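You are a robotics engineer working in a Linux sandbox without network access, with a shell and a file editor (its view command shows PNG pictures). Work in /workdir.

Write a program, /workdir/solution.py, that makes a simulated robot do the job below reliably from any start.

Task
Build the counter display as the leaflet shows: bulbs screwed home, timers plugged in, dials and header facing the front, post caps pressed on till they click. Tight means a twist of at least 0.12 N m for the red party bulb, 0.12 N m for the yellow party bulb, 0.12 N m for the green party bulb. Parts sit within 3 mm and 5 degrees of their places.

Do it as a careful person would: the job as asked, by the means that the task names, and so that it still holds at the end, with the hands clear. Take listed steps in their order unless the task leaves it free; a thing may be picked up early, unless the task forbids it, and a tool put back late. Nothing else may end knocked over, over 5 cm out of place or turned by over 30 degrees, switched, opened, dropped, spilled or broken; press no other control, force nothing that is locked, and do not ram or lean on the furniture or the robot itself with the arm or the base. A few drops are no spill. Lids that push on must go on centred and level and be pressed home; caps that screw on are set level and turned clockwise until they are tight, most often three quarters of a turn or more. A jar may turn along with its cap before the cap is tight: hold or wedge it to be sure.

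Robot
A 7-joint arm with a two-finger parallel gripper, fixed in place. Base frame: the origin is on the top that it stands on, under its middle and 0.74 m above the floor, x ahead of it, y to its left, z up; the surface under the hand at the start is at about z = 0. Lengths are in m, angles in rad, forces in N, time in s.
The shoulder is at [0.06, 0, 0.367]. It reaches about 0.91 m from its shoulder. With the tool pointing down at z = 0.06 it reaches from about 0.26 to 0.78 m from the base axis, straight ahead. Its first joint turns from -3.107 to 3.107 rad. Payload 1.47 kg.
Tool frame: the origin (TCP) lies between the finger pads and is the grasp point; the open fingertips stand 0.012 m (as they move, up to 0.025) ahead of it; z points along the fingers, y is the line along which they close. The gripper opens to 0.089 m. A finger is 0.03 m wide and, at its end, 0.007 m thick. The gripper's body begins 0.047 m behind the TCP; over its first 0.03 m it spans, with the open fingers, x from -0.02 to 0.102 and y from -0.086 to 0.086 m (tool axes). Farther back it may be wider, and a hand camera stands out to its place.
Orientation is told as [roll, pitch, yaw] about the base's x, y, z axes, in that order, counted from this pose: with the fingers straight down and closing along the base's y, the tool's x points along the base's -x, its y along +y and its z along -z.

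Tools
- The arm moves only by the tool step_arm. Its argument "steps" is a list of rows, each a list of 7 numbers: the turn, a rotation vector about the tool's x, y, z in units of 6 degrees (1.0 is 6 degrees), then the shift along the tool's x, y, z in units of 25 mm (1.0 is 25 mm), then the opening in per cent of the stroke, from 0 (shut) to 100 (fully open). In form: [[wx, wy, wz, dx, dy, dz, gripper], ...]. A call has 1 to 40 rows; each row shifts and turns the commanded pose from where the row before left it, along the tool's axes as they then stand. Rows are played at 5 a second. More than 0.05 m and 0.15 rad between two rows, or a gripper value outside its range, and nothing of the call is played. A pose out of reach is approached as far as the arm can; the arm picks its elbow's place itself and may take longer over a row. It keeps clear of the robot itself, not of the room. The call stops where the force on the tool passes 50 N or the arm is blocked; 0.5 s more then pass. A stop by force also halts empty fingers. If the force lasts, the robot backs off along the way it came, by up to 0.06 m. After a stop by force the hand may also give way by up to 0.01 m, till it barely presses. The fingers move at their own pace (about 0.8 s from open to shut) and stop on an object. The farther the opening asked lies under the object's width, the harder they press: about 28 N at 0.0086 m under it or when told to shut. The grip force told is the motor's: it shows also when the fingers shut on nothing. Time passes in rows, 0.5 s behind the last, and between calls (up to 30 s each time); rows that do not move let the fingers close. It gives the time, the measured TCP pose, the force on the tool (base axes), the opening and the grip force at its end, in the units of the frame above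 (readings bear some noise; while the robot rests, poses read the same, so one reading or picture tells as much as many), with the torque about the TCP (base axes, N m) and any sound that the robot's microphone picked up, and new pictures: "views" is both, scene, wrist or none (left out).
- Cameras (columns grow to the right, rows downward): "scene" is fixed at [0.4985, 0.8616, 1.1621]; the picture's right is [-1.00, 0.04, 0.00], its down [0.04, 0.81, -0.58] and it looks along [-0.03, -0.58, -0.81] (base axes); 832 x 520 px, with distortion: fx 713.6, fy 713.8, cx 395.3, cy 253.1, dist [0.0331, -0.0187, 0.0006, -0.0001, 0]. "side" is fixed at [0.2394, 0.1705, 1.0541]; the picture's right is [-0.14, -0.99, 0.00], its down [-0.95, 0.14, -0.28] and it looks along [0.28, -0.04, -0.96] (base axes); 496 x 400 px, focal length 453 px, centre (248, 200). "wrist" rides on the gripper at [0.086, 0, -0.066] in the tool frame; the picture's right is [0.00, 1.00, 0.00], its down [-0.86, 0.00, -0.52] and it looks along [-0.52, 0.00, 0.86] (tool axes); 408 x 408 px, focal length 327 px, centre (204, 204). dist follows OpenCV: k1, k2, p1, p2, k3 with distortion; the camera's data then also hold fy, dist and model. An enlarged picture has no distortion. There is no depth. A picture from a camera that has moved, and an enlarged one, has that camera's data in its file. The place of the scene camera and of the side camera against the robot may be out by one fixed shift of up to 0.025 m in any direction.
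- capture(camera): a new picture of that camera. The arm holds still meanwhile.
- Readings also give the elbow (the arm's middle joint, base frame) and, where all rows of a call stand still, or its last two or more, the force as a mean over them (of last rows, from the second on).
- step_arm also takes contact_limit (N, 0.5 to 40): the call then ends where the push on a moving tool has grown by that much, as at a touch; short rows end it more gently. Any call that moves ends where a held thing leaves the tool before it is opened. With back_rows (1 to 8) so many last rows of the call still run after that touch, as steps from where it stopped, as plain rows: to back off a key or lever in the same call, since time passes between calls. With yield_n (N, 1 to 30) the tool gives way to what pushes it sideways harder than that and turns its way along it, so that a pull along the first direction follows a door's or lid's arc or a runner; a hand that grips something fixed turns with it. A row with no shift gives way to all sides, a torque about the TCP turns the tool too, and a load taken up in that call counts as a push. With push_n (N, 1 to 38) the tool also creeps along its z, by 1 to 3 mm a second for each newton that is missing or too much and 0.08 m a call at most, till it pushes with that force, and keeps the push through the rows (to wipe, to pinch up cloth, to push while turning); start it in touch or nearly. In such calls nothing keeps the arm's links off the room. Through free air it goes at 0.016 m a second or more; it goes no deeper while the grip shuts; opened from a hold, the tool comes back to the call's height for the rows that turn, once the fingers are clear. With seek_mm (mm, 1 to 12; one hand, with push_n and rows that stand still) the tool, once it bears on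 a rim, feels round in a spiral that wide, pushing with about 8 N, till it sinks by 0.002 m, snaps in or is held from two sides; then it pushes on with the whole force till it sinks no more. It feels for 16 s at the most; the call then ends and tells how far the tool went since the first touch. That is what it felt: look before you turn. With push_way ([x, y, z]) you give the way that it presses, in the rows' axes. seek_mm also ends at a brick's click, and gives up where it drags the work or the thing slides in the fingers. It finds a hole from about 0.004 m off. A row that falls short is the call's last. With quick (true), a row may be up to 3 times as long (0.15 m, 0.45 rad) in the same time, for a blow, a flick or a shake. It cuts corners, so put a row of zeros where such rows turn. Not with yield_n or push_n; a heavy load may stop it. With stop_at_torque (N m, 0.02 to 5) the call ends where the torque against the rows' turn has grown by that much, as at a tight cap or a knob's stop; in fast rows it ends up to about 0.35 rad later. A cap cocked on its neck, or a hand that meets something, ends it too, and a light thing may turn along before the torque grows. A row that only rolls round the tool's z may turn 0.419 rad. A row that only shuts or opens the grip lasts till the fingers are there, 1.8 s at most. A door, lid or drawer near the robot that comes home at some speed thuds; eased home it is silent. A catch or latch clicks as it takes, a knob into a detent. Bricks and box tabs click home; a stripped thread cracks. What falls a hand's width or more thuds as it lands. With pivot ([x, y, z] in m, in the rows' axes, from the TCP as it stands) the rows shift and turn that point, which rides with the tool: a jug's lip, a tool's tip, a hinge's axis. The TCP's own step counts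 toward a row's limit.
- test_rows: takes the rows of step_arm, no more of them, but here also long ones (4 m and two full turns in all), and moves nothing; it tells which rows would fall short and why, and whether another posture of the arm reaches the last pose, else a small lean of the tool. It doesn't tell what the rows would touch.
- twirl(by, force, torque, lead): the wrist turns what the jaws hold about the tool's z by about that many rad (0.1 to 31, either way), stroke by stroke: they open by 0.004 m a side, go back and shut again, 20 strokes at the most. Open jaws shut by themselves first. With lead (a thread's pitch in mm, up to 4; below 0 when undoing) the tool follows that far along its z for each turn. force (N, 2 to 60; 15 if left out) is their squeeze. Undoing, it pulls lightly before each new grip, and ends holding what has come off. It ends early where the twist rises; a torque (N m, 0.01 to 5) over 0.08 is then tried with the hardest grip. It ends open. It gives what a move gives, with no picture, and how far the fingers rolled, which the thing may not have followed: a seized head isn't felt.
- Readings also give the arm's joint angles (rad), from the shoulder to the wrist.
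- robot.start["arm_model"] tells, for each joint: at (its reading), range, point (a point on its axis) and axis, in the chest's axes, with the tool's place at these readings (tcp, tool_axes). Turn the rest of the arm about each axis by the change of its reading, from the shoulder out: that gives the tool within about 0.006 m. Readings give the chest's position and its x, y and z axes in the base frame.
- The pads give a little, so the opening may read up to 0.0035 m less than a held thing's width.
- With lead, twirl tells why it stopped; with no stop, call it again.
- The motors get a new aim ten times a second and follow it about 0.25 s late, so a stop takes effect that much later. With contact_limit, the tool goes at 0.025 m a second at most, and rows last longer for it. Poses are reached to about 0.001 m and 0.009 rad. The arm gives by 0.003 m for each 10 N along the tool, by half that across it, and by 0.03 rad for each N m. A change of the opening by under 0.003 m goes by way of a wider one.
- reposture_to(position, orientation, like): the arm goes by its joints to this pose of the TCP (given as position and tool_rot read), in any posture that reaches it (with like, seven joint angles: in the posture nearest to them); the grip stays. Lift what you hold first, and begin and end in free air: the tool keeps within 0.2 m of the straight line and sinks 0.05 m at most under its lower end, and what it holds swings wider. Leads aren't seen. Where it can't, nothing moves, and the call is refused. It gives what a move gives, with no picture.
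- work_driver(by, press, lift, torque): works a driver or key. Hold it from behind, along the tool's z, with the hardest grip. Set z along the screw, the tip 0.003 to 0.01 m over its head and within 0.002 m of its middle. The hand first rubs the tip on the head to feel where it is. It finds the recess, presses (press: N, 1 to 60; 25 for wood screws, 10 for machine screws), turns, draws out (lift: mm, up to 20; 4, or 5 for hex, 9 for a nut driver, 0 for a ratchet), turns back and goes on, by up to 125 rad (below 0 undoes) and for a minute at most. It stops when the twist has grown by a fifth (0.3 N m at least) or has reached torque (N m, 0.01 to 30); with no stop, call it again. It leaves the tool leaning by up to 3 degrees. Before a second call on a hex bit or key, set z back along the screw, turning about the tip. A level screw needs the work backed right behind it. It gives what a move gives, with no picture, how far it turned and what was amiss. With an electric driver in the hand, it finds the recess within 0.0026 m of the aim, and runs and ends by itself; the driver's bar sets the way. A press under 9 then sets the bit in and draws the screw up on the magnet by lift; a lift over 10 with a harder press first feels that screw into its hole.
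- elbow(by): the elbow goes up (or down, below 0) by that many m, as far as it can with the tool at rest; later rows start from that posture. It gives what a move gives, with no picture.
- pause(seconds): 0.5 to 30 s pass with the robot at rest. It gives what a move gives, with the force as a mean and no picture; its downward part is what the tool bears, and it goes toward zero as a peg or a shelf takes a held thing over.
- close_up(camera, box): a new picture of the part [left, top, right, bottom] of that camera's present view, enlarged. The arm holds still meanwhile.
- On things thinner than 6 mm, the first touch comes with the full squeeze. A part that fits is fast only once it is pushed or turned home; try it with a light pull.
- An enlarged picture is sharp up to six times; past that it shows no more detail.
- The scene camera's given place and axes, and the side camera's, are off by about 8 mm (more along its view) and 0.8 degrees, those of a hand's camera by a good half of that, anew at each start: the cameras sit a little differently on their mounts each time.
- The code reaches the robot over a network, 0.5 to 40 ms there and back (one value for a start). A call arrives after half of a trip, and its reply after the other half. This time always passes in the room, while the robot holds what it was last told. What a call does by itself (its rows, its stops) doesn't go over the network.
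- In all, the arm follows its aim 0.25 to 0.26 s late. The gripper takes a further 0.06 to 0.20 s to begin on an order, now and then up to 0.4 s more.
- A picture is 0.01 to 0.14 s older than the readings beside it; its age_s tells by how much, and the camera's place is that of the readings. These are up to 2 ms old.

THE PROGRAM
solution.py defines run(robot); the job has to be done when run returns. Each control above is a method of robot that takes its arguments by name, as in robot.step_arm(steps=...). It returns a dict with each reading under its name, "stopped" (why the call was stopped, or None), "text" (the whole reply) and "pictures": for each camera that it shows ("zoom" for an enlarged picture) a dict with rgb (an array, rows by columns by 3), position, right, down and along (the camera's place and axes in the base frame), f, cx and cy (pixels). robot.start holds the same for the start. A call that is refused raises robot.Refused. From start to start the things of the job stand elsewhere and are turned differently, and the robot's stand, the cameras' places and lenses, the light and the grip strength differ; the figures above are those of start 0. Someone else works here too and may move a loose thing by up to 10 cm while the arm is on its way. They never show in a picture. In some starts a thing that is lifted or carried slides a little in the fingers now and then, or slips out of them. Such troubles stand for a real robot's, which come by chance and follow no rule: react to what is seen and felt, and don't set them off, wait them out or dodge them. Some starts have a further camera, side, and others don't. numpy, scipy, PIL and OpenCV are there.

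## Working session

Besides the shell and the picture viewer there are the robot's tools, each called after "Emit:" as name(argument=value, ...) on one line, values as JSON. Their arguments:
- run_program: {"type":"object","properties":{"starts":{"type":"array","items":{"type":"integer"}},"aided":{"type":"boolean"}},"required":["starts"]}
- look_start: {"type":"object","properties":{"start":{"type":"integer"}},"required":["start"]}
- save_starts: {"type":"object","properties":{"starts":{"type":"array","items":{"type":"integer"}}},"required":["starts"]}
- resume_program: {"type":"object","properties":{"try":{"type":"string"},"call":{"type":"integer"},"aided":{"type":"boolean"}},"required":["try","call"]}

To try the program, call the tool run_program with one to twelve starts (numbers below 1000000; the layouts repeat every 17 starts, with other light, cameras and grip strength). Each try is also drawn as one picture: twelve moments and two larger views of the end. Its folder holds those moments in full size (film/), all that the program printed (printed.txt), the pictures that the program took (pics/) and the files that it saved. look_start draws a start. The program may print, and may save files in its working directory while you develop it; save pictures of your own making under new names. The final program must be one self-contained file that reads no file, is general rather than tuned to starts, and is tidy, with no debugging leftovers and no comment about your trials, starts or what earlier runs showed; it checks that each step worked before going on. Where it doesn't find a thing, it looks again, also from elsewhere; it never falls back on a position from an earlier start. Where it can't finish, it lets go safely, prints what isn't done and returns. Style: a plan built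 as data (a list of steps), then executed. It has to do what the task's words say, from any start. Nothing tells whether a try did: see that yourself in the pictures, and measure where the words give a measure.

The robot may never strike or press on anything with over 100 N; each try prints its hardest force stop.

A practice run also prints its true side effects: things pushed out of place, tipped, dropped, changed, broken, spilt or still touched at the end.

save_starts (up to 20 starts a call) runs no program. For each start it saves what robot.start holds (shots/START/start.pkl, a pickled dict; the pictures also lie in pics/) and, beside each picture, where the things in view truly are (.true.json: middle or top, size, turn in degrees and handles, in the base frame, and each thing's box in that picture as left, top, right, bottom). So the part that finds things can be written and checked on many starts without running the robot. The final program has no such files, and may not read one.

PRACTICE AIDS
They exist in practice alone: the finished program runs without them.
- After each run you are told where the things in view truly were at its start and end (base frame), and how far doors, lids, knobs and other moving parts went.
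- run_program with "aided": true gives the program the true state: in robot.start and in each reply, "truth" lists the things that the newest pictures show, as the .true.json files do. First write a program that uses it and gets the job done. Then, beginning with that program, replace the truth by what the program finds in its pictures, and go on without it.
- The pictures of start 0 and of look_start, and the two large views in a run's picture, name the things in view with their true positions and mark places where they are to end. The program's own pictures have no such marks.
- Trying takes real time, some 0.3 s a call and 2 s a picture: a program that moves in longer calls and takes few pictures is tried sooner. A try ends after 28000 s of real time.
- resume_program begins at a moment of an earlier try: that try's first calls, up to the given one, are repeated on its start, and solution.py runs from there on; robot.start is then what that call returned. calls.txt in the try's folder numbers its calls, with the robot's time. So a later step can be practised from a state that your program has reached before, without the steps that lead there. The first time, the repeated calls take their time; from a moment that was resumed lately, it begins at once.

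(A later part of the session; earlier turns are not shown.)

```bash
cd /workdir; cat dev/src/40_kit.py dev/src/50_parts.py
```

```text
# ---------------------------------------------------------------- the plinth and the kit board, in the kit frame

BOARD_TOP, PLINTH_TOP = 0.009, 0.035
LAMPS = [np.array((x, 0.005, 0.0635)) for x in (-0.072, 0, 0.072)]
OUTLETS = [np.array((x, -0.022, 0.057)) for x in (-0.148, 0.148)]
SLOTS = [np.array((x, -0.066, 0.0442)) for x in (-0.072, 0, 0.072)]
SLEEVES = [np.array((x, 0.066, 0.070)) for x in (-0.12, 0.12)]
TICKET_RACKS = [(-0.245, y, BOARD_TOP) for y in (0.115, 0.185, 0.045)]


def standing(top, half_x, half_y, foot=0.0):
    return block((top[0], top[1], (top[2] + foot) / 2), (half_x, half_y, (top[2] - foot) / 2))


FITTINGS = ([standing(top, 0.013, 0.013) for top in LAMPS] + [standing(top, 0.03, 0.03) for top in OUTLETS]
            + [standing(top, 0.0286, 0.0051) for top in SLOTS] + [standing(top, 0.0123, 0.0123) for top in SLEEVES])
PLINTH = FITTINGS + [standing((0, 0, PLINTH_TOP), 0.18, 0.085, BOARD_TOP)]
TERRACES = [standing(top, 0.03, 0.03) for top in OUTLETS] + PLINTH[-1:]
BOARD = ([standing((0, 0.07, BOARD_TOP), 0.43, 0.165)]
         + [standing((0.245, y, 0.031), 0.013, 0.013) for y in (-0.02, 0.07, 0.16)]
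         + [standing((0.36, y + dy, 0.031), 0.024, 0.004) for y in (0.015, 0.145) for dy in (-0.03, 0.03)]
         + [standing((-0.325, y, 0.031), 0.013, 0.013) for y in (0.03, 0.13)]
         + [standing((x, y, 0.017), 0.015, 0.005) for x, y, _ in TICKET_RACKS]
         + [standing((-0.395, y, 0.029), 0.006, 0.015) for y in (0.02, 0.16)])
# Too low to be in the way: the roses round the lamp holders, and the board's label.
ROSES = [standing((*top[:2], 0.040), 0.021, 0.021) for top in LAMPS]
LABEL = [standing((0.366, -0.082, BOARD_TOP), 0.055, 0.008)]
# The leaflet, the wall, and room for whatever lies on the bench beyond the board's ends.
BACKDROP = [(pose((0, 0.335, 0.125), -32 * DEG * X), np.array((0.215, 0.012, 0.17)), 0.0),
            block((0, 0.63, 0.5), (2, 0.2, 0.6)), standing((0.67, 0.07, 0.06), 0.2, 0.2),
            standing((-0.68, 0.07, 0.08), 0.2, 0.2)]

PLINTH_RIMS = np.vstack(
    [frame(top, 0.03, 0.03, BRIGHT, 8) for top in OUTLETS]
    + [frame(top, 0.0286, 0.0051, BRIGHT, 5, 0.25) for top in SLOTS]
    + [frame(top, 0.0123, 0.0123, BRIGHT, 5, 0.25) for top in SLEEVES]
    + [ring(top, 0.015, BRIGHT, 24) for top in LAMPS]
    + [ring((*top[:2], 0.040), 0.022, BRIGHT, 20) for top in LAMPS]
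    + [frame((0, 0, PLINTH_TOP - 0.0005), 0.18, 0.085, -BRIGHT, 10, 0.05)])
PLINTH_HOLES = np.vstack([ring(top, 0.00745, -BRIGHT, 16) for top in LAMPS]
                         + [ring(top + x * X, 0.0029, -BRIGHT, 10) for top in OUTLETS for x in (-0.0095, 0.0095)])


def plinth_outline(eye):
    shape = np.vstack([skyline(PLINTH_RIMS, eye), PLINTH_HOLES])
    return shape[~screened(eye, shape[:, :3] + 0.001 * Z, FITTINGS)]


WHITE_SPOTS = np.array([top + (x, y, 0) for top in OUTLETS for x in (-0.02, 0.02) for y in (-0.02, 0, 0.02)]
                       + [top + (x, 0, -0.008) for top in LAMPS for x in (-0.01, 0.01)]
                       + [top - 0.012 * Z for top in SLEEVES for _ in range(2)])
BLUE_SPOTS = np.array([(x, y, PLINTH_TOP) for x, y in itertools.chain(
    itertools.product((-0.09, -0.045, 0, 0.045, 0.09), (-0.042, 0.05, 0.074)),
    itertools.product((-0.166, 0.166), (-0.072, 0.04, 0.072)))])
BOARD_SPOTS = np.array([(x, y, 0.02) for x, y in itertools.chain(
    itertools.product((-0.15, -0.075, 0, 0.075, 0.15), (-0.11, 0.11)),
    itertools.product((-0.205, 0.205), (-0.06, 0, 0.06)))])


def plinth_guesses(view, count=4):
    """The likeliest poses of the kit, judged by the plinth's blue top and white fittings."""
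    rgb = cv2.GaussianBlur(view.rgb, (0, 0), max(1.0, 0.003 * view.focal[0] / view.pose[2, 3]))
    blue = ramp((rgb[..., 2] - rgb[..., :2].max(-1)) / (rgb[..., 2] + 10), 0.06, 0.2)
    light = np.log(rgb.min(-1) + 5)
    white = ramp(light, *np.percentile(light, (35, 97)))
    span = np.arange(-0.9, 0.9, 0.008)
    places = np.stack(np.meshgrid(span, span, [0.0]), -1).reshape(-1, 3)
    around = np.array([(x, y, PLINTH_TOP) for x in (-0.05, 0, 0.05) for y in (-0.05, 0, 0.05)])
    blueness = view.look_up(blue, places[:, None] + around).mean(1)
    places = places[np.argsort(-blueness)[:min(1500, max(1, (blueness > 0.25).sum()))]]
    angles, scores = np.arange(0, 360, 4) * DEG, []
    for angle in angles:
        def mean(image, spots):
            return view.look_up(image, places[:, None] + apply(spin(Z, angle), spots)).mean(1)
        scores.append(mean(blue - 0.5 * white, BLUE_SPOTS) + mean(white - blue, WHITE_SPOTS) - mean(blue, BOARD_SPOTS))
    scores, guesses = np.array(scores), []
    for _ in range(count):
        i, j = np.unravel_index(scores.argmax(), scores.shape)
        guesses.append(pose(places[j], angles[i] * Z))
        scores[np.ix_(np.abs(wrap(angles - angles[i])) < 0.3, norm(places - places[j], axis=1) < 0.04)] = -9
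    return guesses


def find_plinth(view):
    """The kit's pose as one view shows it, or None."""
    fits = [fit_pose([view], plinth_outline, guess, (0.02, 0.02, 0.01), (0.01, 0.01, 0.1),
                     (0.007, 0.005, 0.003, 0.002, 0.001), slide=0.012) for guess in plinth_guesses(view)]
    found, result = max(fits, key=lambda pair: pair[1].count)
    if result.support < 0.35 or result.count < 80:
        return None
    level = view.on_level(view.project(apply(found, 0.05 * Z)), 0.05)
    return pose((*level[:2], 0), azimuth(found[:, 0]) * Z)


def calibrate(views, kit, mount, kit_spread, mount_spread, slide):
    """Refines the kit's pose and a camera's mount together, from pictures of the plinth."""
    terms = [(view, plinth_outline, lambda values, given=view.given:
              inv(given @ mount @ nudge(values[6:])) @ kit @ nudge(values)) for view in views]
    result = fit(terms, np.r_[kit_spread, mount_spread], (0.004, 0.003, 0.002, 0.001, 0.0006, 0.0006), slide)
    return kit @ nudge(result.values), mount @ nudge(result.values[6:]), result


def white_balance(view, kit):
    """Gains that turn the outlets' tops a neutral white."""
    spots = apply(kit, WHITE_SPOTS[:12])
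    white = np.median(view.colours(view.project(spots[view.sees(spots)])), axis=0)
    return white.mean() / white


# ---------------------------------------------------------------- the parts

@dataclass(frozen=True)
class Colour:
    """A hue with its tolerance, in degrees, and a mix of channels that sets it off from grey and from wood."""
    hue: float
    leeway: float
    mix: tuple

    def paint(self, rgb):
        hue, saturation, value = np.moveaxis(cv2.cvtColor(rgb, cv2.COLOR_RGB2HSV), -1, 0)
        miss = np.abs((hue - self.hue + 180) % 360 - 180)
        return ramp(miss, self.leeway, self.leeway / 2) * ramp(saturation, 0.3, 0.5) * ramp(value, 12, 25)


RED, ORANGE = Colour(357, 14, (1, -1.4, 0.4)), Colour(18, 11, (1, -1.4, 0.4))
YELLOW, GREEN = Colour(48, 12, (-0.3, 1, -0.7)), Colour(138, 40, (-1.3, 1.5, -0.2))
BLUE = Colour(205, 16, (-1, 0, 1))


def fringe(sight):
    """How much smaller a patch of colour shows from afar."""
    return 0.0036 * max(norm(sight) - 0.15, 0)


@dataclass
class Grip:
    """The tool's pose in the part's frame, the width between the pads, and the opening to come with.

    tip: the angle by which the closing fingers tip the part over its x axis.
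    rolls: how far the part may roll from one pad towards the other.
    corners: the lower corners, left or right, with which the part may go into its seat first; 0 is level.
    """
    tool: np.ndarray
    width: float
    opening: float
    cost: float
    tip: float = 0.0
    rolls: tuple = (0,)
    corners: tuple = (0,)

    @property
    def is_flat(self):
        return self.width < 0.01

    def on(self, T):
        return T @ spin(X, self.tip) @ self.tool


def turns(count):
    return [spin(Z, 2 * np.pi * i / count) for i in range(count)]


def nearest(T, choices, other):
    """A pose, with that one of some turns which leaves it least turned against another pose."""
    return min((T @ turn for turn in choices), key=lambda turned: apart(turned, other)[1])


def both_ways(*degrees):
    return np.unique(np.outer((-DEG, DEG), degrees))


FACES = both_ways(90)


def pinches(at, sides, width, opening, leans, depths, cost=0.0, axes=np.eye(4), **details):
    """Grips with the camera to one of the `sides` and the fingertips one of the `depths` past a point."""
    return [Grip(pose(at) @ axes @ hand_pose((0, 0, 0), side, lean) @ pose((depth - tip_reach(width)) * Z),
                 width, opening, cost + 0.5 * rank, **details)
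            for side in sides for lean in leans for rank, depth in enumerate(depths)]


def nips(at, sides, width, slopes, cost, face):
    """Grips on the edges of a thin part, from either face, that a lower corner of the fingertips barely passes.

    `face` has its z square to the part; the slopes are those of the hand over that face, in degrees.
    """
    grips = []
    for flip, side, slope, (rank, depth) in itertools.product((0, np.pi), sides, slopes, enumerate((0.006, 0.0012))):
        lean = (90 - slope) * DEG
        corner = (0.015 * np.sign(-lean), 0, tip_reach(width))
        tool = pose(at) @ face @ spin(Y, flip) @ hand_pose(-depth * Z, side, lean) @ pose(np.negative(corner))
        grips.append(Grip(tool, width, width + 0.008, cost + rank))
    return grips


def lying_pinches(at, swivels, width, depths, **details):
    """Grips from above across the axis of a round part that lies on the level or with its foot propped up."""
    return sum((pinches(at, np.add.outer(FACES, swivels).ravel(), width, width + 0.011, both_ways(0, 18, 33), depths, 3,
                        spin(X, -tilt * DEG), **details) for tilt in (73, 95, 117)), [])


class Kind:
    """What the parts of one kind share.  Each has its origin in the middle of its foot.

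    anchor: the middle of its bulk.
    blocks, balls: the part as an obstacle and as a load.
    alike: the turns that leave it the same; twins: those that leave it looking the same.
    lookalike: the turns that leave only its silhouette the same.
    doubts: the turns that are tried at each look, since one picture tells them apart.
    misfits: the turns, right or wrong, that are looked for in its seat.
    tumbles: the turns, in degrees, that bring it into its ways of lying, grouped by how far these are from upright.
    steady: the groups of tumbles in which it may be laid down; racks: where it may be stood up on the board.
    blur: how coarsely its place is searched for.
    play: how far it may rise, tilt about its own x and y, and turn, where it stands.
    wobble: how far it may tilt and turn in its seat if it is not home.
    sway: how far it may swing between the pads.
    makeshifts: other turns in which it goes into its seat, with their costs.
    outlook: how far above its seat the hand stops to look.
    probe, touch: how far it goes into its seat at first, and with at most what force; bite: from where on it is in.
    depth, push: how far the hand takes it in, and with what force; sunk: how far it is in when it is home.
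    sights: the sides, in its own frame, from which it is looked at in its seat, one choice of them after another.
    top, press: where and how hard the fingertips press it home.
    """
    alike = twins = lookalike = doubts = misfits = turns(1)
    steady, racks, makeshifts = (), [], []
    blur = 0.008
    wobble, sway = (0.04, 0.04, 0.03), 24 * DEG
    outlook, probe, bite = 0.025, 0.007, 0.004
    touch, push, press = 4, 5, 12
    sights = (np.arange(24) * 15 * DEG, FACES + 0.7, FACES - 0.7)
    clicks = False

    def __init__(self, colour=None):
        self.colour = colour
        self.rests = [(stage, self.resting(turn)) for stage, group in enumerate(self.tumbles) for turn in group]

    @property
    def sunk(self):
        return self.depth

    @property
    def fall(self):
        """How far it goes into its seat by its own weight."""
        return 0.002 if self.clicks else self.depth

    def resting(self, turn):
        """Its pose, turned like this, on a level surface and with its anchor over the origin."""
        T = pose(turn=np.multiply(turn, DEG)) @ pose(-self.anchor)
        return raised(T, top_of(moved(DOWN @ T, self.blocks)))

    def bedded(self, T, level, leeway=1):
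        """The way of resting on the level that T comes near to, or else T."""
        anchor = apply(T, self.anchor)
        rests = [rest @ turn for _, rest in self.rests for turn in self.alike]
        rest = min(rests, key=lambda rest: tilt_of(T @ inv(rest)))
        height, twist = level + apply(rest, self.anchor)[2], T @ inv(rest)
        if tilt_of(twist) < 0.14 * leeway and abs(anchor[2] - height) < 0.006 * leeway:
            return pose((*anchor[:2], level), azimuth(twist[:, 0]) * Z) @ rest
        return T

    def nearest(self, T, other):
        """Of the poses in which the part is the same as at T, the one that is least turned against the other pose."""
        return nearest(T, self.alike, other)

    def faces_right(self, view, T):
        return True

    def righted(self, T):
        """The pose to which the closing fingers bring it."""
        return T

    def entering(self, corner, inset, height):
        """Its pose as it comes to its seat, in the frame of the seat's mouth."""
        return pose(height * Z)


class Card(Kind):
    """A flat part, which the hand camera sees edge on when it is held."""
    tumbles = [[(0, 0, 0)], [(90, 0, 0), (-90, 0, 0)]]

    def righted(self, T):
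        """In its holder it may lean by 3 degrees either way, and it jams there if it is tipped any farther."""
        return pose(T[:3, 3], azimuth(T[:, 0]) * Z) if tilt_of(T) < 0.1 else T


class Bulb(Kind):
    anchor, RADIUS, SEAM, SLIGHT = 0.0563 * Z, 0.0222, 0.0426, both_ways(0, 4, 8, 12)
    blocks = [block(anchor, (0, 0, 0), RADIUS), block((0, 0, 0.02), (0, 0, 0.013), 0.007)]
    balls = np.array([(*anchor, RADIUS), (0, 0, 0.007, 0.007), (0, 0, 0.024, 0.01)])
    alike = turns(12)
    tumbles = [[(0, 0, 0)], [(73, 0, 0)]]
    play, wobble = (1e-4, 0.04, 0.04, 1e-6), (0.003, 0.003, 1e-6)
    depth, sunk = 0.0115, 0.0202
    steady = (1,)
    grips = (pinches(anchor, [0], 0.045, 0.060, np.arange(-45, 16, 15) * DEG, (0.020, 0.014, 0.009), rolls=SLIGHT)
             + lying_pinches(anchor, both_ways(0, 16, 30), 0.045, (0.012, 0.007), rolls=SLIGHT)
             + lying_pinches(0.006 * Z, both_ways(0, 8), 0.014, (0.004, 0.001)))

    def outline(self, eye):
        globe = ball_outline(self.anchor, self.RADIUS - fringe(eye - self.anchor), eye, self.colour.mix, 48)
        seam = near_side(ring(self.SEAM * Z, 0.018, self.colour.mix, 30), eye)
        ends = near_side(np.vstack([ring(0.0224 * Z, 0.008, BRIGHT, 24),
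                                    ring(0.0035 * Z, 0.0065, BRIGHT, 24, either=1)]), eye)
        seam[:, 6:9] = ends[:, 6:9] = -Z
        stem = np.vstack([cone_outline((0.004, 0.0069), (0.0195, 0.0069), eye, BRIGHT, 8, either=1),
                          cone_outline((0.023, 0.0083), (0.029, 0.0102), eye, BRIGHT, 4, either=1),
                          cone_outline((0.029, 0.0102), (self.SEAM, 0.018), eye, BRIGHT, 4, either=1), ends])
        aside = norm(np.cross(unit(stem[:, :3] - eye), self.anchor - eye), axis=1)
        return np.vstack([globe[globe[:, 2] > self.SEAM],
                          seam[(seam[:, :3] - self.anchor) @ unit(eye - self.anchor) > 0.006],
                          stem[(aside > self.RADIUS + 0.001) | (eye[2] < self.anchor[2])]])


class Timer(Kind):
    anchor, top, DIAL, FACE = 0.035 * Z, 0.0555 * Z, np.array((0, -0.018, 0.0555)), 0.0512
    HALF = np.array((0.0259, 0.0439, 0.0163))
    blocks = [block(anchor, HALF - 0.005, 0.005), block(DIAL - 0.004 * Z, (0.018, 0.018, 0), 0.004),
              block(0.011 * Z, (0.0095, 0, 0.0085), 0.0025)]
    balls = np.array(grid((-0.009, 0.009), (-0.027, -0.009, 0.009, 0.027), (0.037,), 0.018)
                     + grid((-0.0095, 0.0095), (0,), (0.003, 0.011), 0.003))
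    tumbles = [[(0, 0, 0), (23, 0, 0), (-23, 0, 0)], [(90, 0, 0), (-90, 0, 0)], [(0, 49, 0), (0, -49, 0)],
               [(0, 90, 0), (0, -90, 0), (180, 0, 0)]]
    lookalike = turns(1) + [pose(0.035 * Z, np.pi * axis) @ pose(-0.035 * Z) for axis in (X, Y, Z)]
    doubts = misfits = turns(2)
    play = (0.003, 0.2, 0.2, 0.2)
    blur = 0.018
    depth, touch, push, press = 0.019, 10, 20, 38
    clicks, steady = True, (0, 1, 3)
    grips = (sum((pinches((0, y, 0.035), both_ways(90), 0.052, 0.066, np.arange(-180, 180, 15) * DEG, (0.011, 0.005, 0),
                          20 * abs(y)) for y in (0, -0.012, 0.012, -0.024, 0.024)), [])
             + sum((pinches((0, y, 0.035), both_ways(90), 0.056, 0.072, both_ways(0, 15, 35), (0.016, 0.011),
                            12 * abs(roll), spin(Y, roll), rolls=both_ways(0, 12, 24))
                    for roll in both_ways(12, 24, 42, 60, 120, 138, 162)
                    for y in ((0,) if abs(roll) < 0.5 else (-0.026, 0.026))), [])
             + pinches((0, 0.024, 0.035), (0, np.pi), 0.0326, 0.050, both_ways(0, 15, 30, 45, 60, 75, 90),
                       (0.004, -0.002), axes=spin(X, -np.pi / 2))
             + pinches((0, -0.018, 0.0372), (0, np.pi), 0.0368, 0.054, both_ways(0, 20, 40, 60, 80), (0.004, -0.002), 2,
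                       spin(X, np.pi / 2)))

    def outline(self, eye):
        rim = ring(self.DIAL, 0.022, -BRIGHT, 40)
        details = [skyline(rim, eye) if eye[2] > self.DIAL[2] else near_side(rim, eye)]
        if eye[2] > self.DIAL[2]:
            details += [near_side(ring((*self.DIAL[:2], self.FACE), 0.022, -BRIGHT, 40), eye)]
            details += [ring((x, 0.023, self.FACE), 0.0025, -BRIGHT, 8) for x in (-0.0096, 0.0096)]
        details += [placed(pose(at), cone_outline((0.002, 0.0023), (0.018, 0.0023), eye - at, BRIGHT, 5, either=1))
                    for at in (-0.0095 * X, 0.0095 * X)]
        details = np.vstack(details)
        return np.vstack([box_outline(self.anchor, self.HALF, eye, BRIGHT, 0.007, 0.006, either=1),
                          details[~screened(eye, details[:, :3], [block(self.anchor, self.HALF - 0.001)])]])


class Ticket(Card):
    """Pinched flat, it goes into its slot with one lower corner first.

    HALF: half its length; SLOPE: how it is tilted at first; HOOK: how far its corner then reaches into the slot.
    SLACK: how far past its place it goes before the slot's end is felt.
    """
    HALF, SLOPE, HOOK, SLACK = 0.025, 14 * DEG, 0.004, 0.0007
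    anchor, top = 0.018 * Z, 0.036 * Z
    blocks = [block(anchor, (HALF, 0.0015, 0.018))]
    balls = np.array(grid(np.linspace(-0.022, 0.022, 7), (0,), (0.003, 0.018, 0.033), 0.003))
    twins, lookalike = turns(2), turns(1) + [pose(top, np.pi * Y)]
    steady, makeshifts = (1,), [(twins[1], 8)] + [(spin(X, lean), 3) for lean in both_ways(3)]
    racks = [pose(foot) @ turn for foot, turn in itertools.product(TICKET_RACKS, twins)]
    blur = 0.014
    play, wobble = (1e-4, 0.04, 1e-4, 0.04), (0.08, 0.08, 0.01)
    outlook, bite, depth = 0.09, 0.003, 0.0092
    sights = (FACES + 0.8, FACES - 0.8, FACES)
    grips = (pinches(0.027 * Z, (0, np.pi), 0.003, 0.014, both_ways(0, 12, 24, 32), (0.010, 0.006, 0.003),
                     corners=(-1, 1))
             + pinches(0.027 * Z, both_ways(90), 0.050, 0.060, both_ways(0, 9, 14, 17, 25), (0.010, 0.006, 0.003), 2)
             + nips(0.021 * Z, both_ways(90), 0.050, (25, 30, 37, 45, 60, 75, 90), 4, spin(X, np.pi / 2))
             + sum((nips((x, 0, 0.018), (0, np.pi), 0.036, (70, 90, 110), 5 + 60 * abs(x), spin(X, np.pi / 2))
                    for x in (0, -0.015, 0.015, -0.029, 0.029)), [])
             + sum((nips(z * Z, both_ways(90), 0.050, (90,), 7, spin(X, np.pi / 2))
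                    for z in (-0.004, 0.008, 0.04)), []))

    def entering(self, corner, inset, height, slope=1.0):
        tip = corner * self.HALF * X
        return pose(tip + (-corner * inset, 0, height), corner * slope * self.SLOPE * Y) @ pose(-tip)

    def outline(self, eye):
        shape = box_outline(self.anchor, (0.0247, 0.0015, 0.0178), eye, self.colour.mix, 0.003)
        facing = unit(eye - self.anchor)[1]
        if abs(facing) < 0.25:
            return shape
        field = frame((0, 0, 0), 0.02005, 0.0078, np.negative(self.colour.mix), 8, 0.2)
        return np.vstack([shape[(shape[:, 1] * facing > 0) | (abs(facing) < 0.8)],
                          placed(pose((0, 0.0015 * np.sign(facing), 0.0174), np.pi / 2 * X), field)])

    def faces_right(self, view, T):
        """Whether the lettering is above the price field.  Only a ticket that lies down can be the wrong way up."""
        bands = [apply(T, np.array(grid((-0.001, 0.001), (0,), (z - 0.001, z, z + 0.001), 0))[:, None, :3]
                       + np.linspace(-0.009, 0.009, 19)[:, None] * X) for z in (0.0305, 0.0045)]
        upper, lower = (np.abs(np.diff(view.colours(view.project(band))[..., 2])).mean() for band in bands)
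        return tilt_of(T) < 0.3 or abs(unit(view.pose[:3, 3] - T[:3, 3]) @ T[:3, 1]) < 0.4 or upper > lower


class Post(Kind):
    LENGTH = 0.177
    anchor, top = LENGTH / 2 * Z, LENGTH * Z
    blocks = [block(anchor, (0.008, 0.008, LENGTH / 2))]
    balls = np.array(grid((0,), (0,), np.linspace(0.009, LENGTH - 0.009, 12), 0.01))
    lookalike, misfits = [*turns(4), *pose(top, np.pi * Y) @ turns(4)], turns(4)
    tumbles = [[(0, 0, 0)], [(90, 0, 0), (-90, 0, 0), (0, 90, 0), (0, -90, 0)]]
    steady, makeshifts = (0, 1), [(turn, 8) for turn in lookalike[1:4]]
    blur = 0.025
    play, wobble = (1e-4, 0.006, 0.006, 0.03), (0.003, 0.003, 0.03)
    probe, bite, depth = 0.018, 0.01, 0.035
    sights = (both_ways(0, 25, 50), np.array([2.1]), np.array([-2.1]))
    grips = (pinches(top - 0.015 * Z, QUARTERS, 0.016, 0.036, both_ways(0, 12, 24), (0.022,))
             + pinches(top - 0.03 * Z, QUARTERS, 0.016, 0.036, both_ways(35, 45, 60), (0, -0.003, -0.006, -0.009), 1)
             + sum((pinches((0.0885 + z) * Z, QUARTERS, 0.016, 0.028, both_ways(65, 90, 115), (0.005, 0.001),
                            1 + 30 * abs(z)) for z in np.linspace(-0.08, 0.08, 7)), []))

    def outline(self, eye):
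        top, held = self.top, norm(eye - self.top) < 0.11
        shape = [box_outline(self.anchor, (0.008, 0.008, self.LENGTH / 2), eye, BRIGHT, 0.006, either=1),
                 line(top - 0.008 * (X + Y), top - 0.008 * (X - Y), -X, BRIGHT, 6, either=1),
                 line(top - 0.004 * Y, top + 0.004 * Y, X, BRIGHT, 6, either=held)]
        for side in (-Y, Y):
            shape += [line(top + 0.008 * (side - X), top + 0.008 * (side + X), side, BRIGHT, 6, either=1),
                      line(top + 0.0048 * side, top + 0.0048 * side + 0.008 * X, -side, BRIGHT, 4, 0.2, held)]
            if eye[0] > 0.02:
                lip = 0.008 * X + 0.002 * side
                shape.append(line(lip + 0.038 * Z, lip + 0.173 * Z, side, -BRIGHT, 14, 0.01))
        seam = frame(0.035 * Z, 0.008, 0.008, BRIGHT, 4, 0.2)
        seam = seam[seam[:, 6:9] @ unit(eye - 0.035 * Z) > 0.3]
        shape.append(edges(seam[:, :3], seam[:, 3:6], -Z, BRIGHT, 1))
        return np.vstack(shape)


class Header(Card):
    HALF, HEIGHT = 0.119, 0.130
    anchor, top = HEIGHT / 2 * Z, HEIGHT * Z
    blocks = [block(anchor, (HALF, 0.0015, HEIGHT / 2))]
    balls = np.array(grid(np.linspace(-0.114, 0.114, 13), (0,), np.linspace(0.005, 0.125, 6), 0.005))
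    lookalike = misfits = turns(2)
    doubts = [spin(X, lean * DEG) @ turn for turn in turns(2) for lean in (0, -3, 3)]
    blur = 0.04
    play, wobble = (1e-4, 0.03, 1e-4, 0.02), (0.003, 0.08, 0.01)
    outlook, probe, bite, depth, push = 0.035, 0.015, 0.09, 0.142, 8
    sights = (FACES, FACES + 0.7, FACES - 0.7)
    grips = sum((pinches((x, 0, 0.122), (0, np.pi), 0.003, 0.040, both_ways(0, 15, 30, 42), (0.0245,),
                         20 * abs(x) + cost, tip=tip)
                 for x in (0, -0.02, 0.02, -0.04, 0.04)
                 for degrees, cost in ((0, 0), (1.3, 0.4), (2.4, 1.1), (3, 4)) for tip in both_ways(degrees)), [])

    def outline(self, eye):
        printed = eye[1] < -0.02
        sides = box_outline(self.anchor, (self.HALF, 0.0015, self.HEIGHT / 2), eye,
                            self.colour.mix if printed else BRIGHT, 0.008, either=not printed)
        top = [line((-self.HALF, y, self.HEIGHT), (self.HALF, y, self.HEIGHT), np.sign(y) * Y, BRIGHT, 20, 0.02, 1)
               for y in (-0.0015, 0.0015)]
        return np.vstack([sides[sides[:, 2] < self.HEIGHT - 0.001], *top])

    def faces_right(self, view, T):
        """Whether the face in view is blue just where the printed one should be."""
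        side = apply(inv(T), view.pose[:3, 3])[1]
        spots = apply(T, self.balls[self.balls[:, 2] > 0.04, :3])
        spots = spots[view.sees(spots)]
        if abs(side) < 0.04 or len(spots) < 10:
            return True
        return (view.look_up(self.colour.paint(view.rgb), spots).mean() > 0.25) == (side < 0)


class Cap(Kind):
    anchor, top = 0.009 * Z, 0.018 * Z
    blocks = [block(anchor, (0.0115, 0.0115, 0.009))]
    balls = np.array(grid((-0.004, 0.004), (-0.004, 0.004), (0.009,), 0.009))
    alike = turns(4)
    lookalike = doubts = turns(1) + [pose(top, np.pi * Y)]
    tumbles = [[(0, 0, 0)], [(90, 0, 0)], [(180, 0, 0)]]
    play, wobble = (1e-4, 1e-4, 1e-4, 0.2), (0.008, 0.008, 0.03)
    sway = 1 * DEG
    depth, touch, push, press = 0.009, 6, 12, 20
    clicks, steady = True, (0, 1, 2)
    grips = sum((pinches(0.009 * Z, [0], 0.023, opening, np.arange(-165, 166, 15) * DEG, (0.005, 0.001, -0.003, -0.007),
                         cost, tip=tip * DEG)
                 for opening, tip, cost in ((0.040, 0, 0), (0.031, 0, 1), (0.034, -7, 4), (0.034, 7, 4))), [])

    def outline(self, eye):
        if norm(eye - self.anchor) < 0.138:
            skirt = box_outline(0.0045 * Z, (0.0113, 0.0113, 0.0043), eye, self.colour.mix, 0.0025)
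            head = box_outline(0.0135 * Z, (0.0109, 0.0109, 0.0045), eye, BRIGHT, 0.0025, 0.0012, either=1)
            shape = np.vstack([skirt[skirt[:, 2] < 0.0085], head[(head[:, 2] > 0.011) | (eye[2] > 0.02)]])
        else:
            half = np.subtract((0.0113, 0.0113, 0.0092), fringe(eye - self.anchor))
            shape = box_outline(self.anchor, half, eye, self.colour.mix, 0.0025, 0.0012)
        if unit(eye - self.anchor)[2] > -0.6 or norm(eye - self.anchor) > 0.26:
            return shape
        inside = np.vstack([frame(z * Z, 0.0083, 0.0083, BRIGHT, 6) for z in (0.003, 0.009)])
        inside[:, 12] = 1
        for z, opening in ((0, 0.0100), (0.003, 0.0084)):
            passing = inside[:, :2] + (eye[:2] - inside[:, :2]) * (inside[:, 2:3] - z) / (inside[:, 2:3] - eye[2])
            inside = inside[np.abs(passing).max(1) < opening]
        return np.vstack([shape, inside])


@dataclass(eq=False)
class Part:
    """A part, where it was last believed to be in the base frame, and whether it is known to be there."""
    kind: Kind
    pose: np.ndarray
    seen: bool = True
    fitted: bool = False

    @property
    def place(self):
        return apply(self.pose, self.kind.anchor)
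```

```bash
cd /workdir; cat dev/src/60_cell.py dev/src/20_arm.py
```

```text
# ---------------------------------------------------------------- finding postures and ways between them

@dataclass
class Exit:
    """Straight moves that lead from a pose into the open, and the posture there."""
    path: list
    q: np.ndarray
    length: float


class Cell:
    """The arm among the things around it."""

    def __init__(self, arm):
        self.arm, self.chain = arm, arm.chain
        self.kit = self.board = None
        self.parts = []
        self.held = self.hold = None
        self.misses = []

    def carry(self, part, hold):
        """Notes which part is in the hand, if any, and its pose in the tool frame."""
        self.held, self.hold = part, hold
        self.arm.load = NO_LOAD if part is None else np.c_[apply(hold, part.kind.balls[:, :3]), part.kind.balls[:, 3]]

    def part_blocks(self, without=None, doubtful=False):
        return [piece for part in self.parts if (part.seen or doubtful) and part is not without
                for piece in moved(part.pose, part.kind.blocks)]

    def blocks(self, without=None):
        """All that the arm must keep clear of, but for one part; that is the held one unless another is named."""
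        found = STAND + [TABLE]
        if self.kit is not None:
            found += moved(self.kit, PLINTH) + moved(self.board, BOARD + BACKDROP)
        return found + self.part_blocks(without or self.held, doubtful=True)

    def props(self, part, level):
        """What rises above a level, but for the part itself."""
        return [piece for piece in self.blocks(part) if top_of([piece]) > level + 0.002]

    def level(self, point):
        """The height of the surface under a point."""
        for B, half, _ in moved(self.kit, TERRACES) + moved(self.board, BOARD[:1]):
            if (np.abs(apply(inv(B), point)) < half)[:2].all():
                return B[2, 3] + half[2]
        return 0.0

    def is_near_board(self, point):
        x, y, _ = apply(inv(self.board), point)
        return abs(x) < 0.5 and -0.35 < y < 0.28

    def free_spots(self, part, count=3):
        """Poses, with all headings, at those few places on the board that have the most room round them."""
        spots = np.array(grid(np.arange(-0.36, 0.37, 0.02), np.arange(-0.04, 0.19, 0.02), [0.02], 0))
        spots = apply(self.board, spots[:, :3])
        gaps = np.min([distances(spots, *piece) for piece in self.props(part, BOARD_TOP)], axis=0)
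        found = []
        for _ in range(count):
            found.append(spots[gaps.argmax()] * (1, 1, 0) + BOARD_TOP * Z)
            gaps[norm(spots - found[-1], axis=1) < 0.1] = -1
        return np.array([pose(spot) @ turn for spot in found for turn in turns(12)])

    def free_racks(self, part):
        """Poses in which the part can be stood up on the board."""
        return np.array([T for T in (self.board @ rack for rack in part.kind.racks)
                         if all(other is part or norm(other.place - T[:3, 3]) > 0.045 for other in self.parts)])

    def move_kit(self, kit):
        """Notes the plinth's new pose; what is fitted to it goes along."""
        for part in self.parts:
            if part.fitted:
                part.pose = kit @ inv(self.kit) @ part.pose
        self.kit = kit

    def rate(self, paths, balls, blocks, margin=0.0):
        """What each short path of tool poses (n, m, 4, 4) costs; infinite if it is out of reach or not free.

        It costs more near poses in which the hand has fared badly.
        """
        costs, gaps = np.full(len(paths), np.inf), np.ones(len(paths))
        free = np.flatnonzero(tilt_of(paths[:, 0] @ DOWN) < 65 * DEG)
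        for i in range(paths.shape[1]):
            gaps[free] = np.minimum(gaps[free], room(paths[free, i], balls, blocks))
            free = free[gaps[free] > margin]
        if len(free):
            q, reached, cost = None, True, 0
            for i in range(paths.shape[1]):
                q, there = self.chain.solve(paths[free, i], q)
                reached &= there & (clearance(*self.chain.body(q, NO_LOAD), blocks) > 0.01)
                cost = np.maximum(cost, self.chain.awkwardness(q))
            cost += 0.03 * np.abs(q - self.arm.q).sum(1) + 2 * ramp(gaps[free], margin + 0.008, margin) ** 2
            for miss, weight in self.misses:
                cost += weight * ramp((norm(paths[free, :, :3] - miss[:3], axis=2) @ (0.1, 0, 0.1, 1)).min(1), 0.12, 0)
            costs[free] = np.where(reached, cost, np.inf)
        return costs

    def open_to(self, opening):
        """Sets the opening of the empty hand, first drawing it back if the fingers would meet something."""
        arm = self.arm
        if abs(opening - arm.opening) > 0.001:
            balls = np.vstack([finger_balls(gap) for gap in np.linspace(arm.gap, opening, 5)])
            for _ in range(3):
                if room(arm.tool[None], balls, self.blocks())[0] < 0.005:
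                    arm.glide(arm.tool @ pose(-0.025 * Z))
            arm.set_opening(opening)

    def exits(self, T, q, balls, blocks):
        """Ways up from a pose, and from there in or out, that end in a posture fit to sweep the joints from."""
        outward = unit((T[:3, 3] - self.chain.shoulder) * (1, 1, 0))
        least = min(room(T[None], balls, blocks)[0] - 0.002, 0.008)
        found = []
        for first in (Z, -T[:3, 2]):
            for up, out in itertools.product((0, 0.05, 0.1, 0.17, 0.25), (0, 0.06, -0.06, 0.14, -0.14, -0.28)):
                above = pose(up * first) @ T
                path = [above] * bool(up) + [pose(out * outward) @ above] * bool(out)
                gaps = room(along([T] + path), balls, blocks)
                if gaps.min() > least and gaps[-1] > 0.03:
                    found.append(Exit(path, q, up + abs(out)))
        if not found:
            return []
        corners = np.array([(way.path or [T])[0] for way in found])
        stops, turned = self.chain.solve(corners, np.tile(q, (len(found), 1)))
        stops, reached = self.chain.solve(np.array([(way.path or [T])[-1] for way in found]), stops)
        easy = turned & reached & (stops[:, 3] < self.chain.high[3] - 0.06)
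        return [Exit(way.path, stop, way.length) for way, stop, ok in zip(found, stops, easy) if ok]

    def is_free(self, a, b, balls, blocks):
        """Whether a sweep of the joints keeps its distance, which at its ends may be less."""
        centres, radii = self.chain.body(sweep(a, b), balls)
        gaps = clearance(centres, radii, blocks)
        ends = [gaps[end] + 0.15 * norm(centres - centres[end], axis=2).max(1) for end in (0, -1)]
        return min(gaps[0], gaps[-1]) > 0.004 and (gaps >= np.minimum(np.minimum(*ends) - 0.002, 0.025)).all()

    def legs(self, a, b):
        """Splits a sweep of the joints until the tool keeps near the straight line in each piece."""
        places = self.chain.forward(sweep(a, b))[0][:, :3, 3]
        stray = norm(places - np.linspace(places[0], places[-1], len(places)), axis=1).max()
        if stray < 0.16 and places[:, 2].min() > min(places[0, 2], places[-1, 2]) - 0.03:
            return [b]
        return self.legs(a, (a + b) / 2) + self.legs((a + b) / 2, b)

    def swing(self, q):
        """Sweeps the joints to a posture.  A part is carried the same way, but slowly and in straight moves."""
        arm = self.arm
        if self.held or not all(arm.reposture(leg) for leg in self.legs(arm.q, q)):
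            poses = self.chain.forward(sweep(arm.q, q))[0]
            arm.glide(*poses[:0:-3][::-1])
            if not is_near(arm.tool, poses[-1], 0.01, 0.05) and not arm.reposture(q):
                raise Trouble('the arm does not get there')

    def travel(self, goal):
        """Brings the tool to a pose, and notes it if that fails."""
        try:
            self.steer(goal)
        except Trouble as trouble:
            self.misses += [(goal, 3)] * (not isinstance(trouble, Lost))
            raise

    def steer(self, goal):
        """The way to a pose leads straight into the open, on by a sweep of the joints, and straight in again."""
        arm, balls, blocks = self.arm, self.arm.balls(), self.blocks()
        if is_near(arm.tool, goal, 0.12, 0.3):
            gaps = room(np.array([between(arm.tool, goal, share) for share in np.linspace(0, 1, 12)]), balls, blocks)
            if gaps.min() > min(gaps[0], gaps[-1], 0.012) - 0.002:
                return arm.glide(goal)
        q, reached = self.chain.solve(goal[None])
        entries = self.exits(goal, q[0], balls, blocks) if reached[0] else []
        for attempt in range(3 * bool(entries)):
            pairs = sorted(itertools.product(self.exits(arm.tool, arm.q, balls, blocks), entries),
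                           key=lambda pair: sum(way.length + 0.1 * bool(way.path) for way in pair))
            out, entry = next(((out, entry) for out, entry in pairs[:40] + pairs[40::len(pairs) // 100 + 1]
                               if self.is_free(out.q, entry.q, balls, blocks)), (None, None))
            if out is None:
                if attempt:
                    break
                arm.move(raised(arm.tool @ pose(-0.04 * Z), 0.02), pace=0.005, contact_limit=8)
                continue
            if out.path:
                arm.glide(*out.path)
                if not self.is_free(arm.q, entry.q, balls, blocks):
                    continue
            self.swing(entry.q)
            if entry.path:
                arm.glide(*entry.path[-2::-1], goal)
            return
        raise Trouble('there is no free way')


def room(poses, balls, blocks):
    return clearance(carried(poses, balls), balls[:, 3], blocks)


def along(corners):
    """Poses at short intervals on straight moves that keep the tool's orientation."""
    places = [np.linspace(a[:3, 3], b[:3, 3], int(apart(a, b)[0] / 0.012) + 2) for a, b in zip(corners, corners[1:])]
    places = np.vstack([corners[0][:3, 3]] + places)
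    poses = np.tile(corners[0], (len(places), 1, 1))
    poses[:, :3, 3] = places
    return poses


def sweep(a, b):
    return np.linspace(a, b, int(np.abs(b - a).max() / 0.04) + 6)


# ---------------------------------------------------------------- moving the arm

NO_LOAD = np.zeros((0, 4))


class Arm:
    """Drives the robot and keeps its latest readings."""

    def __init__(self, robot):
        self.robot = robot
        self.chain = Chain(robot.start)
        self.opening = STROKE
        self.load = NO_LOAD
        self.width = 0.0
        self.clicked = False
        self.camera, self.sightings = CAMERA_IN_TOOL, 0
        self.note(robot.start)

    def note(self, reply):
        turn = Rotation.from_euler('xyz', reply['tool_rot']).as_rotvec()
        self.tool = self.reading = pose(reply['position'], turn) @ DOWN
        self.q = np.array(reply['joint angles'])
        self.gap = reply['finger_gap']
        self.force = np.array(reply.get('mean force', reply['force']))
        self.torque = np.array(reply['ft_torque'])
        self.stopped = reply['stopped']
        self.clicked |= any(sound in str(reply.get('heard')) for sound in ('snap', 'click'))
        if self.width and (self.gap < 0.55 * self.width or 'left the tool' in str(self.stopped)):
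            raise Lost('the part has left the fingers')

    def balls(self):
        return np.vstack([hand_balls(max(self.gap, self.opening)), self.load])

    def rows(self, goals, pace=0.04, turn=0.13):
        """Rows that lead from the present pose through the goals, with at most `pace` and `turn` a row."""
        rows, here = [], self.tool
        for goal in goals:
            distance, angle = apart(here, goal)
            count, start = max(1, int(np.ceil(max(distance / pace, angle / turn)))), here
            for i in range(count):
                there = between(start, goal, (i + 1) / count)
                step, here = inv(here) @ there, there
                rows.append([*(turn_of(step) / (6 * DEG)).tolist(), *(step[:3, 3] / 0.025).tolist(), self.per_cent()])
        return rows

    def per_cent(self):
        return float(np.clip(100 * self.opening / STROKE, 0, 100))

    def still(self, count=1):
        return [[0, 0, 0, 0, 0, 0, self.per_cent()]] * count

    def roll(self, angle, pace):
        """Rows that turn the hand about its own axis."""
        count = int(np.ceil(abs(angle) / pace))
        return [[0, 0, angle / count / (6 * DEG), 0, 0, 0, self.per_cent()]] * count

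    def play(self, rows, **options):
        """Plays rows; True if they ran to their end."""
        for first in range(0, len(rows), 40):
            self.note(self.robot.step_arm(steps=rows[first:first + 40], **options))
            if self.stopped:
                return False
        return True

    def move(self, *goals, pace=0.04, turn=0.13, **options):
        return self.play(self.rows(goals, pace, turn), **options)

    def glide(self, *goals, pace=0.03):
        """A move through free air."""
        start = self.tool
        if not self.move(*goals, pace=pace):
            self.recoil(start)

    def recoil(self, start):
        """Gives up a move that was stopped, and goes a little way back towards its start."""
        reason = self.stopped
        self.move(between(self.tool, start, 0.03 / max(apart(self.tool, start)[0], 0.03)), pace=0.01, contact_limit=15)
        raise Trouble(f'the arm was stopped on its way: {reason}')

    def can_reach(self, goal):
        text = self.robot.test_rows(steps=self.rows([goal], 4, 4))['text']
        return 'every row is in reach' in text or 'another posture of the arm reaches' in text

    def set_opening(self, opening):
        self.opening, self.width = opening, 0.0
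        self.play(self.still())

    def picture(self, box=None):
        """A picture of the hand camera.

        The camera's place on the hand is averaged over all pictures; with it, each gives the tool's pose more exactly
        than the readings do.
        """
        if box is not None:
            return self.robot.close_up(camera='wrist', box=box)['pictures']['zoom']
        picture = self.robot.capture(camera='wrist')['pictures']['wrist']
        self.sightings += 1
        self.camera = between(self.camera, inv(self.reading) @ camera_pose(picture), 1 / self.sightings)
        self.tool = camera_pose(picture) @ inv(self.camera)
        return picture

    def reposture(self, q):
        """Goes to a posture by the joints; False if the robot refuses to."""
        start, goal = self.tool, self.chain.forward(q[None])[0][0]
        orientation = Rotation.from_matrix((goal @ DOWN)[:3, :3]).as_euler('xyz')
        try:
            self.note(self.robot.reposture_to(position=goal[:3, 3].tolist(), orientation=orientation.tolist(),
                                              like=q.tolist()))
        except self.robot.Refused:
            return False
        if self.stopped:
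            self.recoil(start)
        return True


def camera_pose(picture):
    axes = np.array([picture['right'], picture['down'], picture['along']]).T
    return pose(picture['position'], Rotation.from_matrix(axes).as_rotvec())
```

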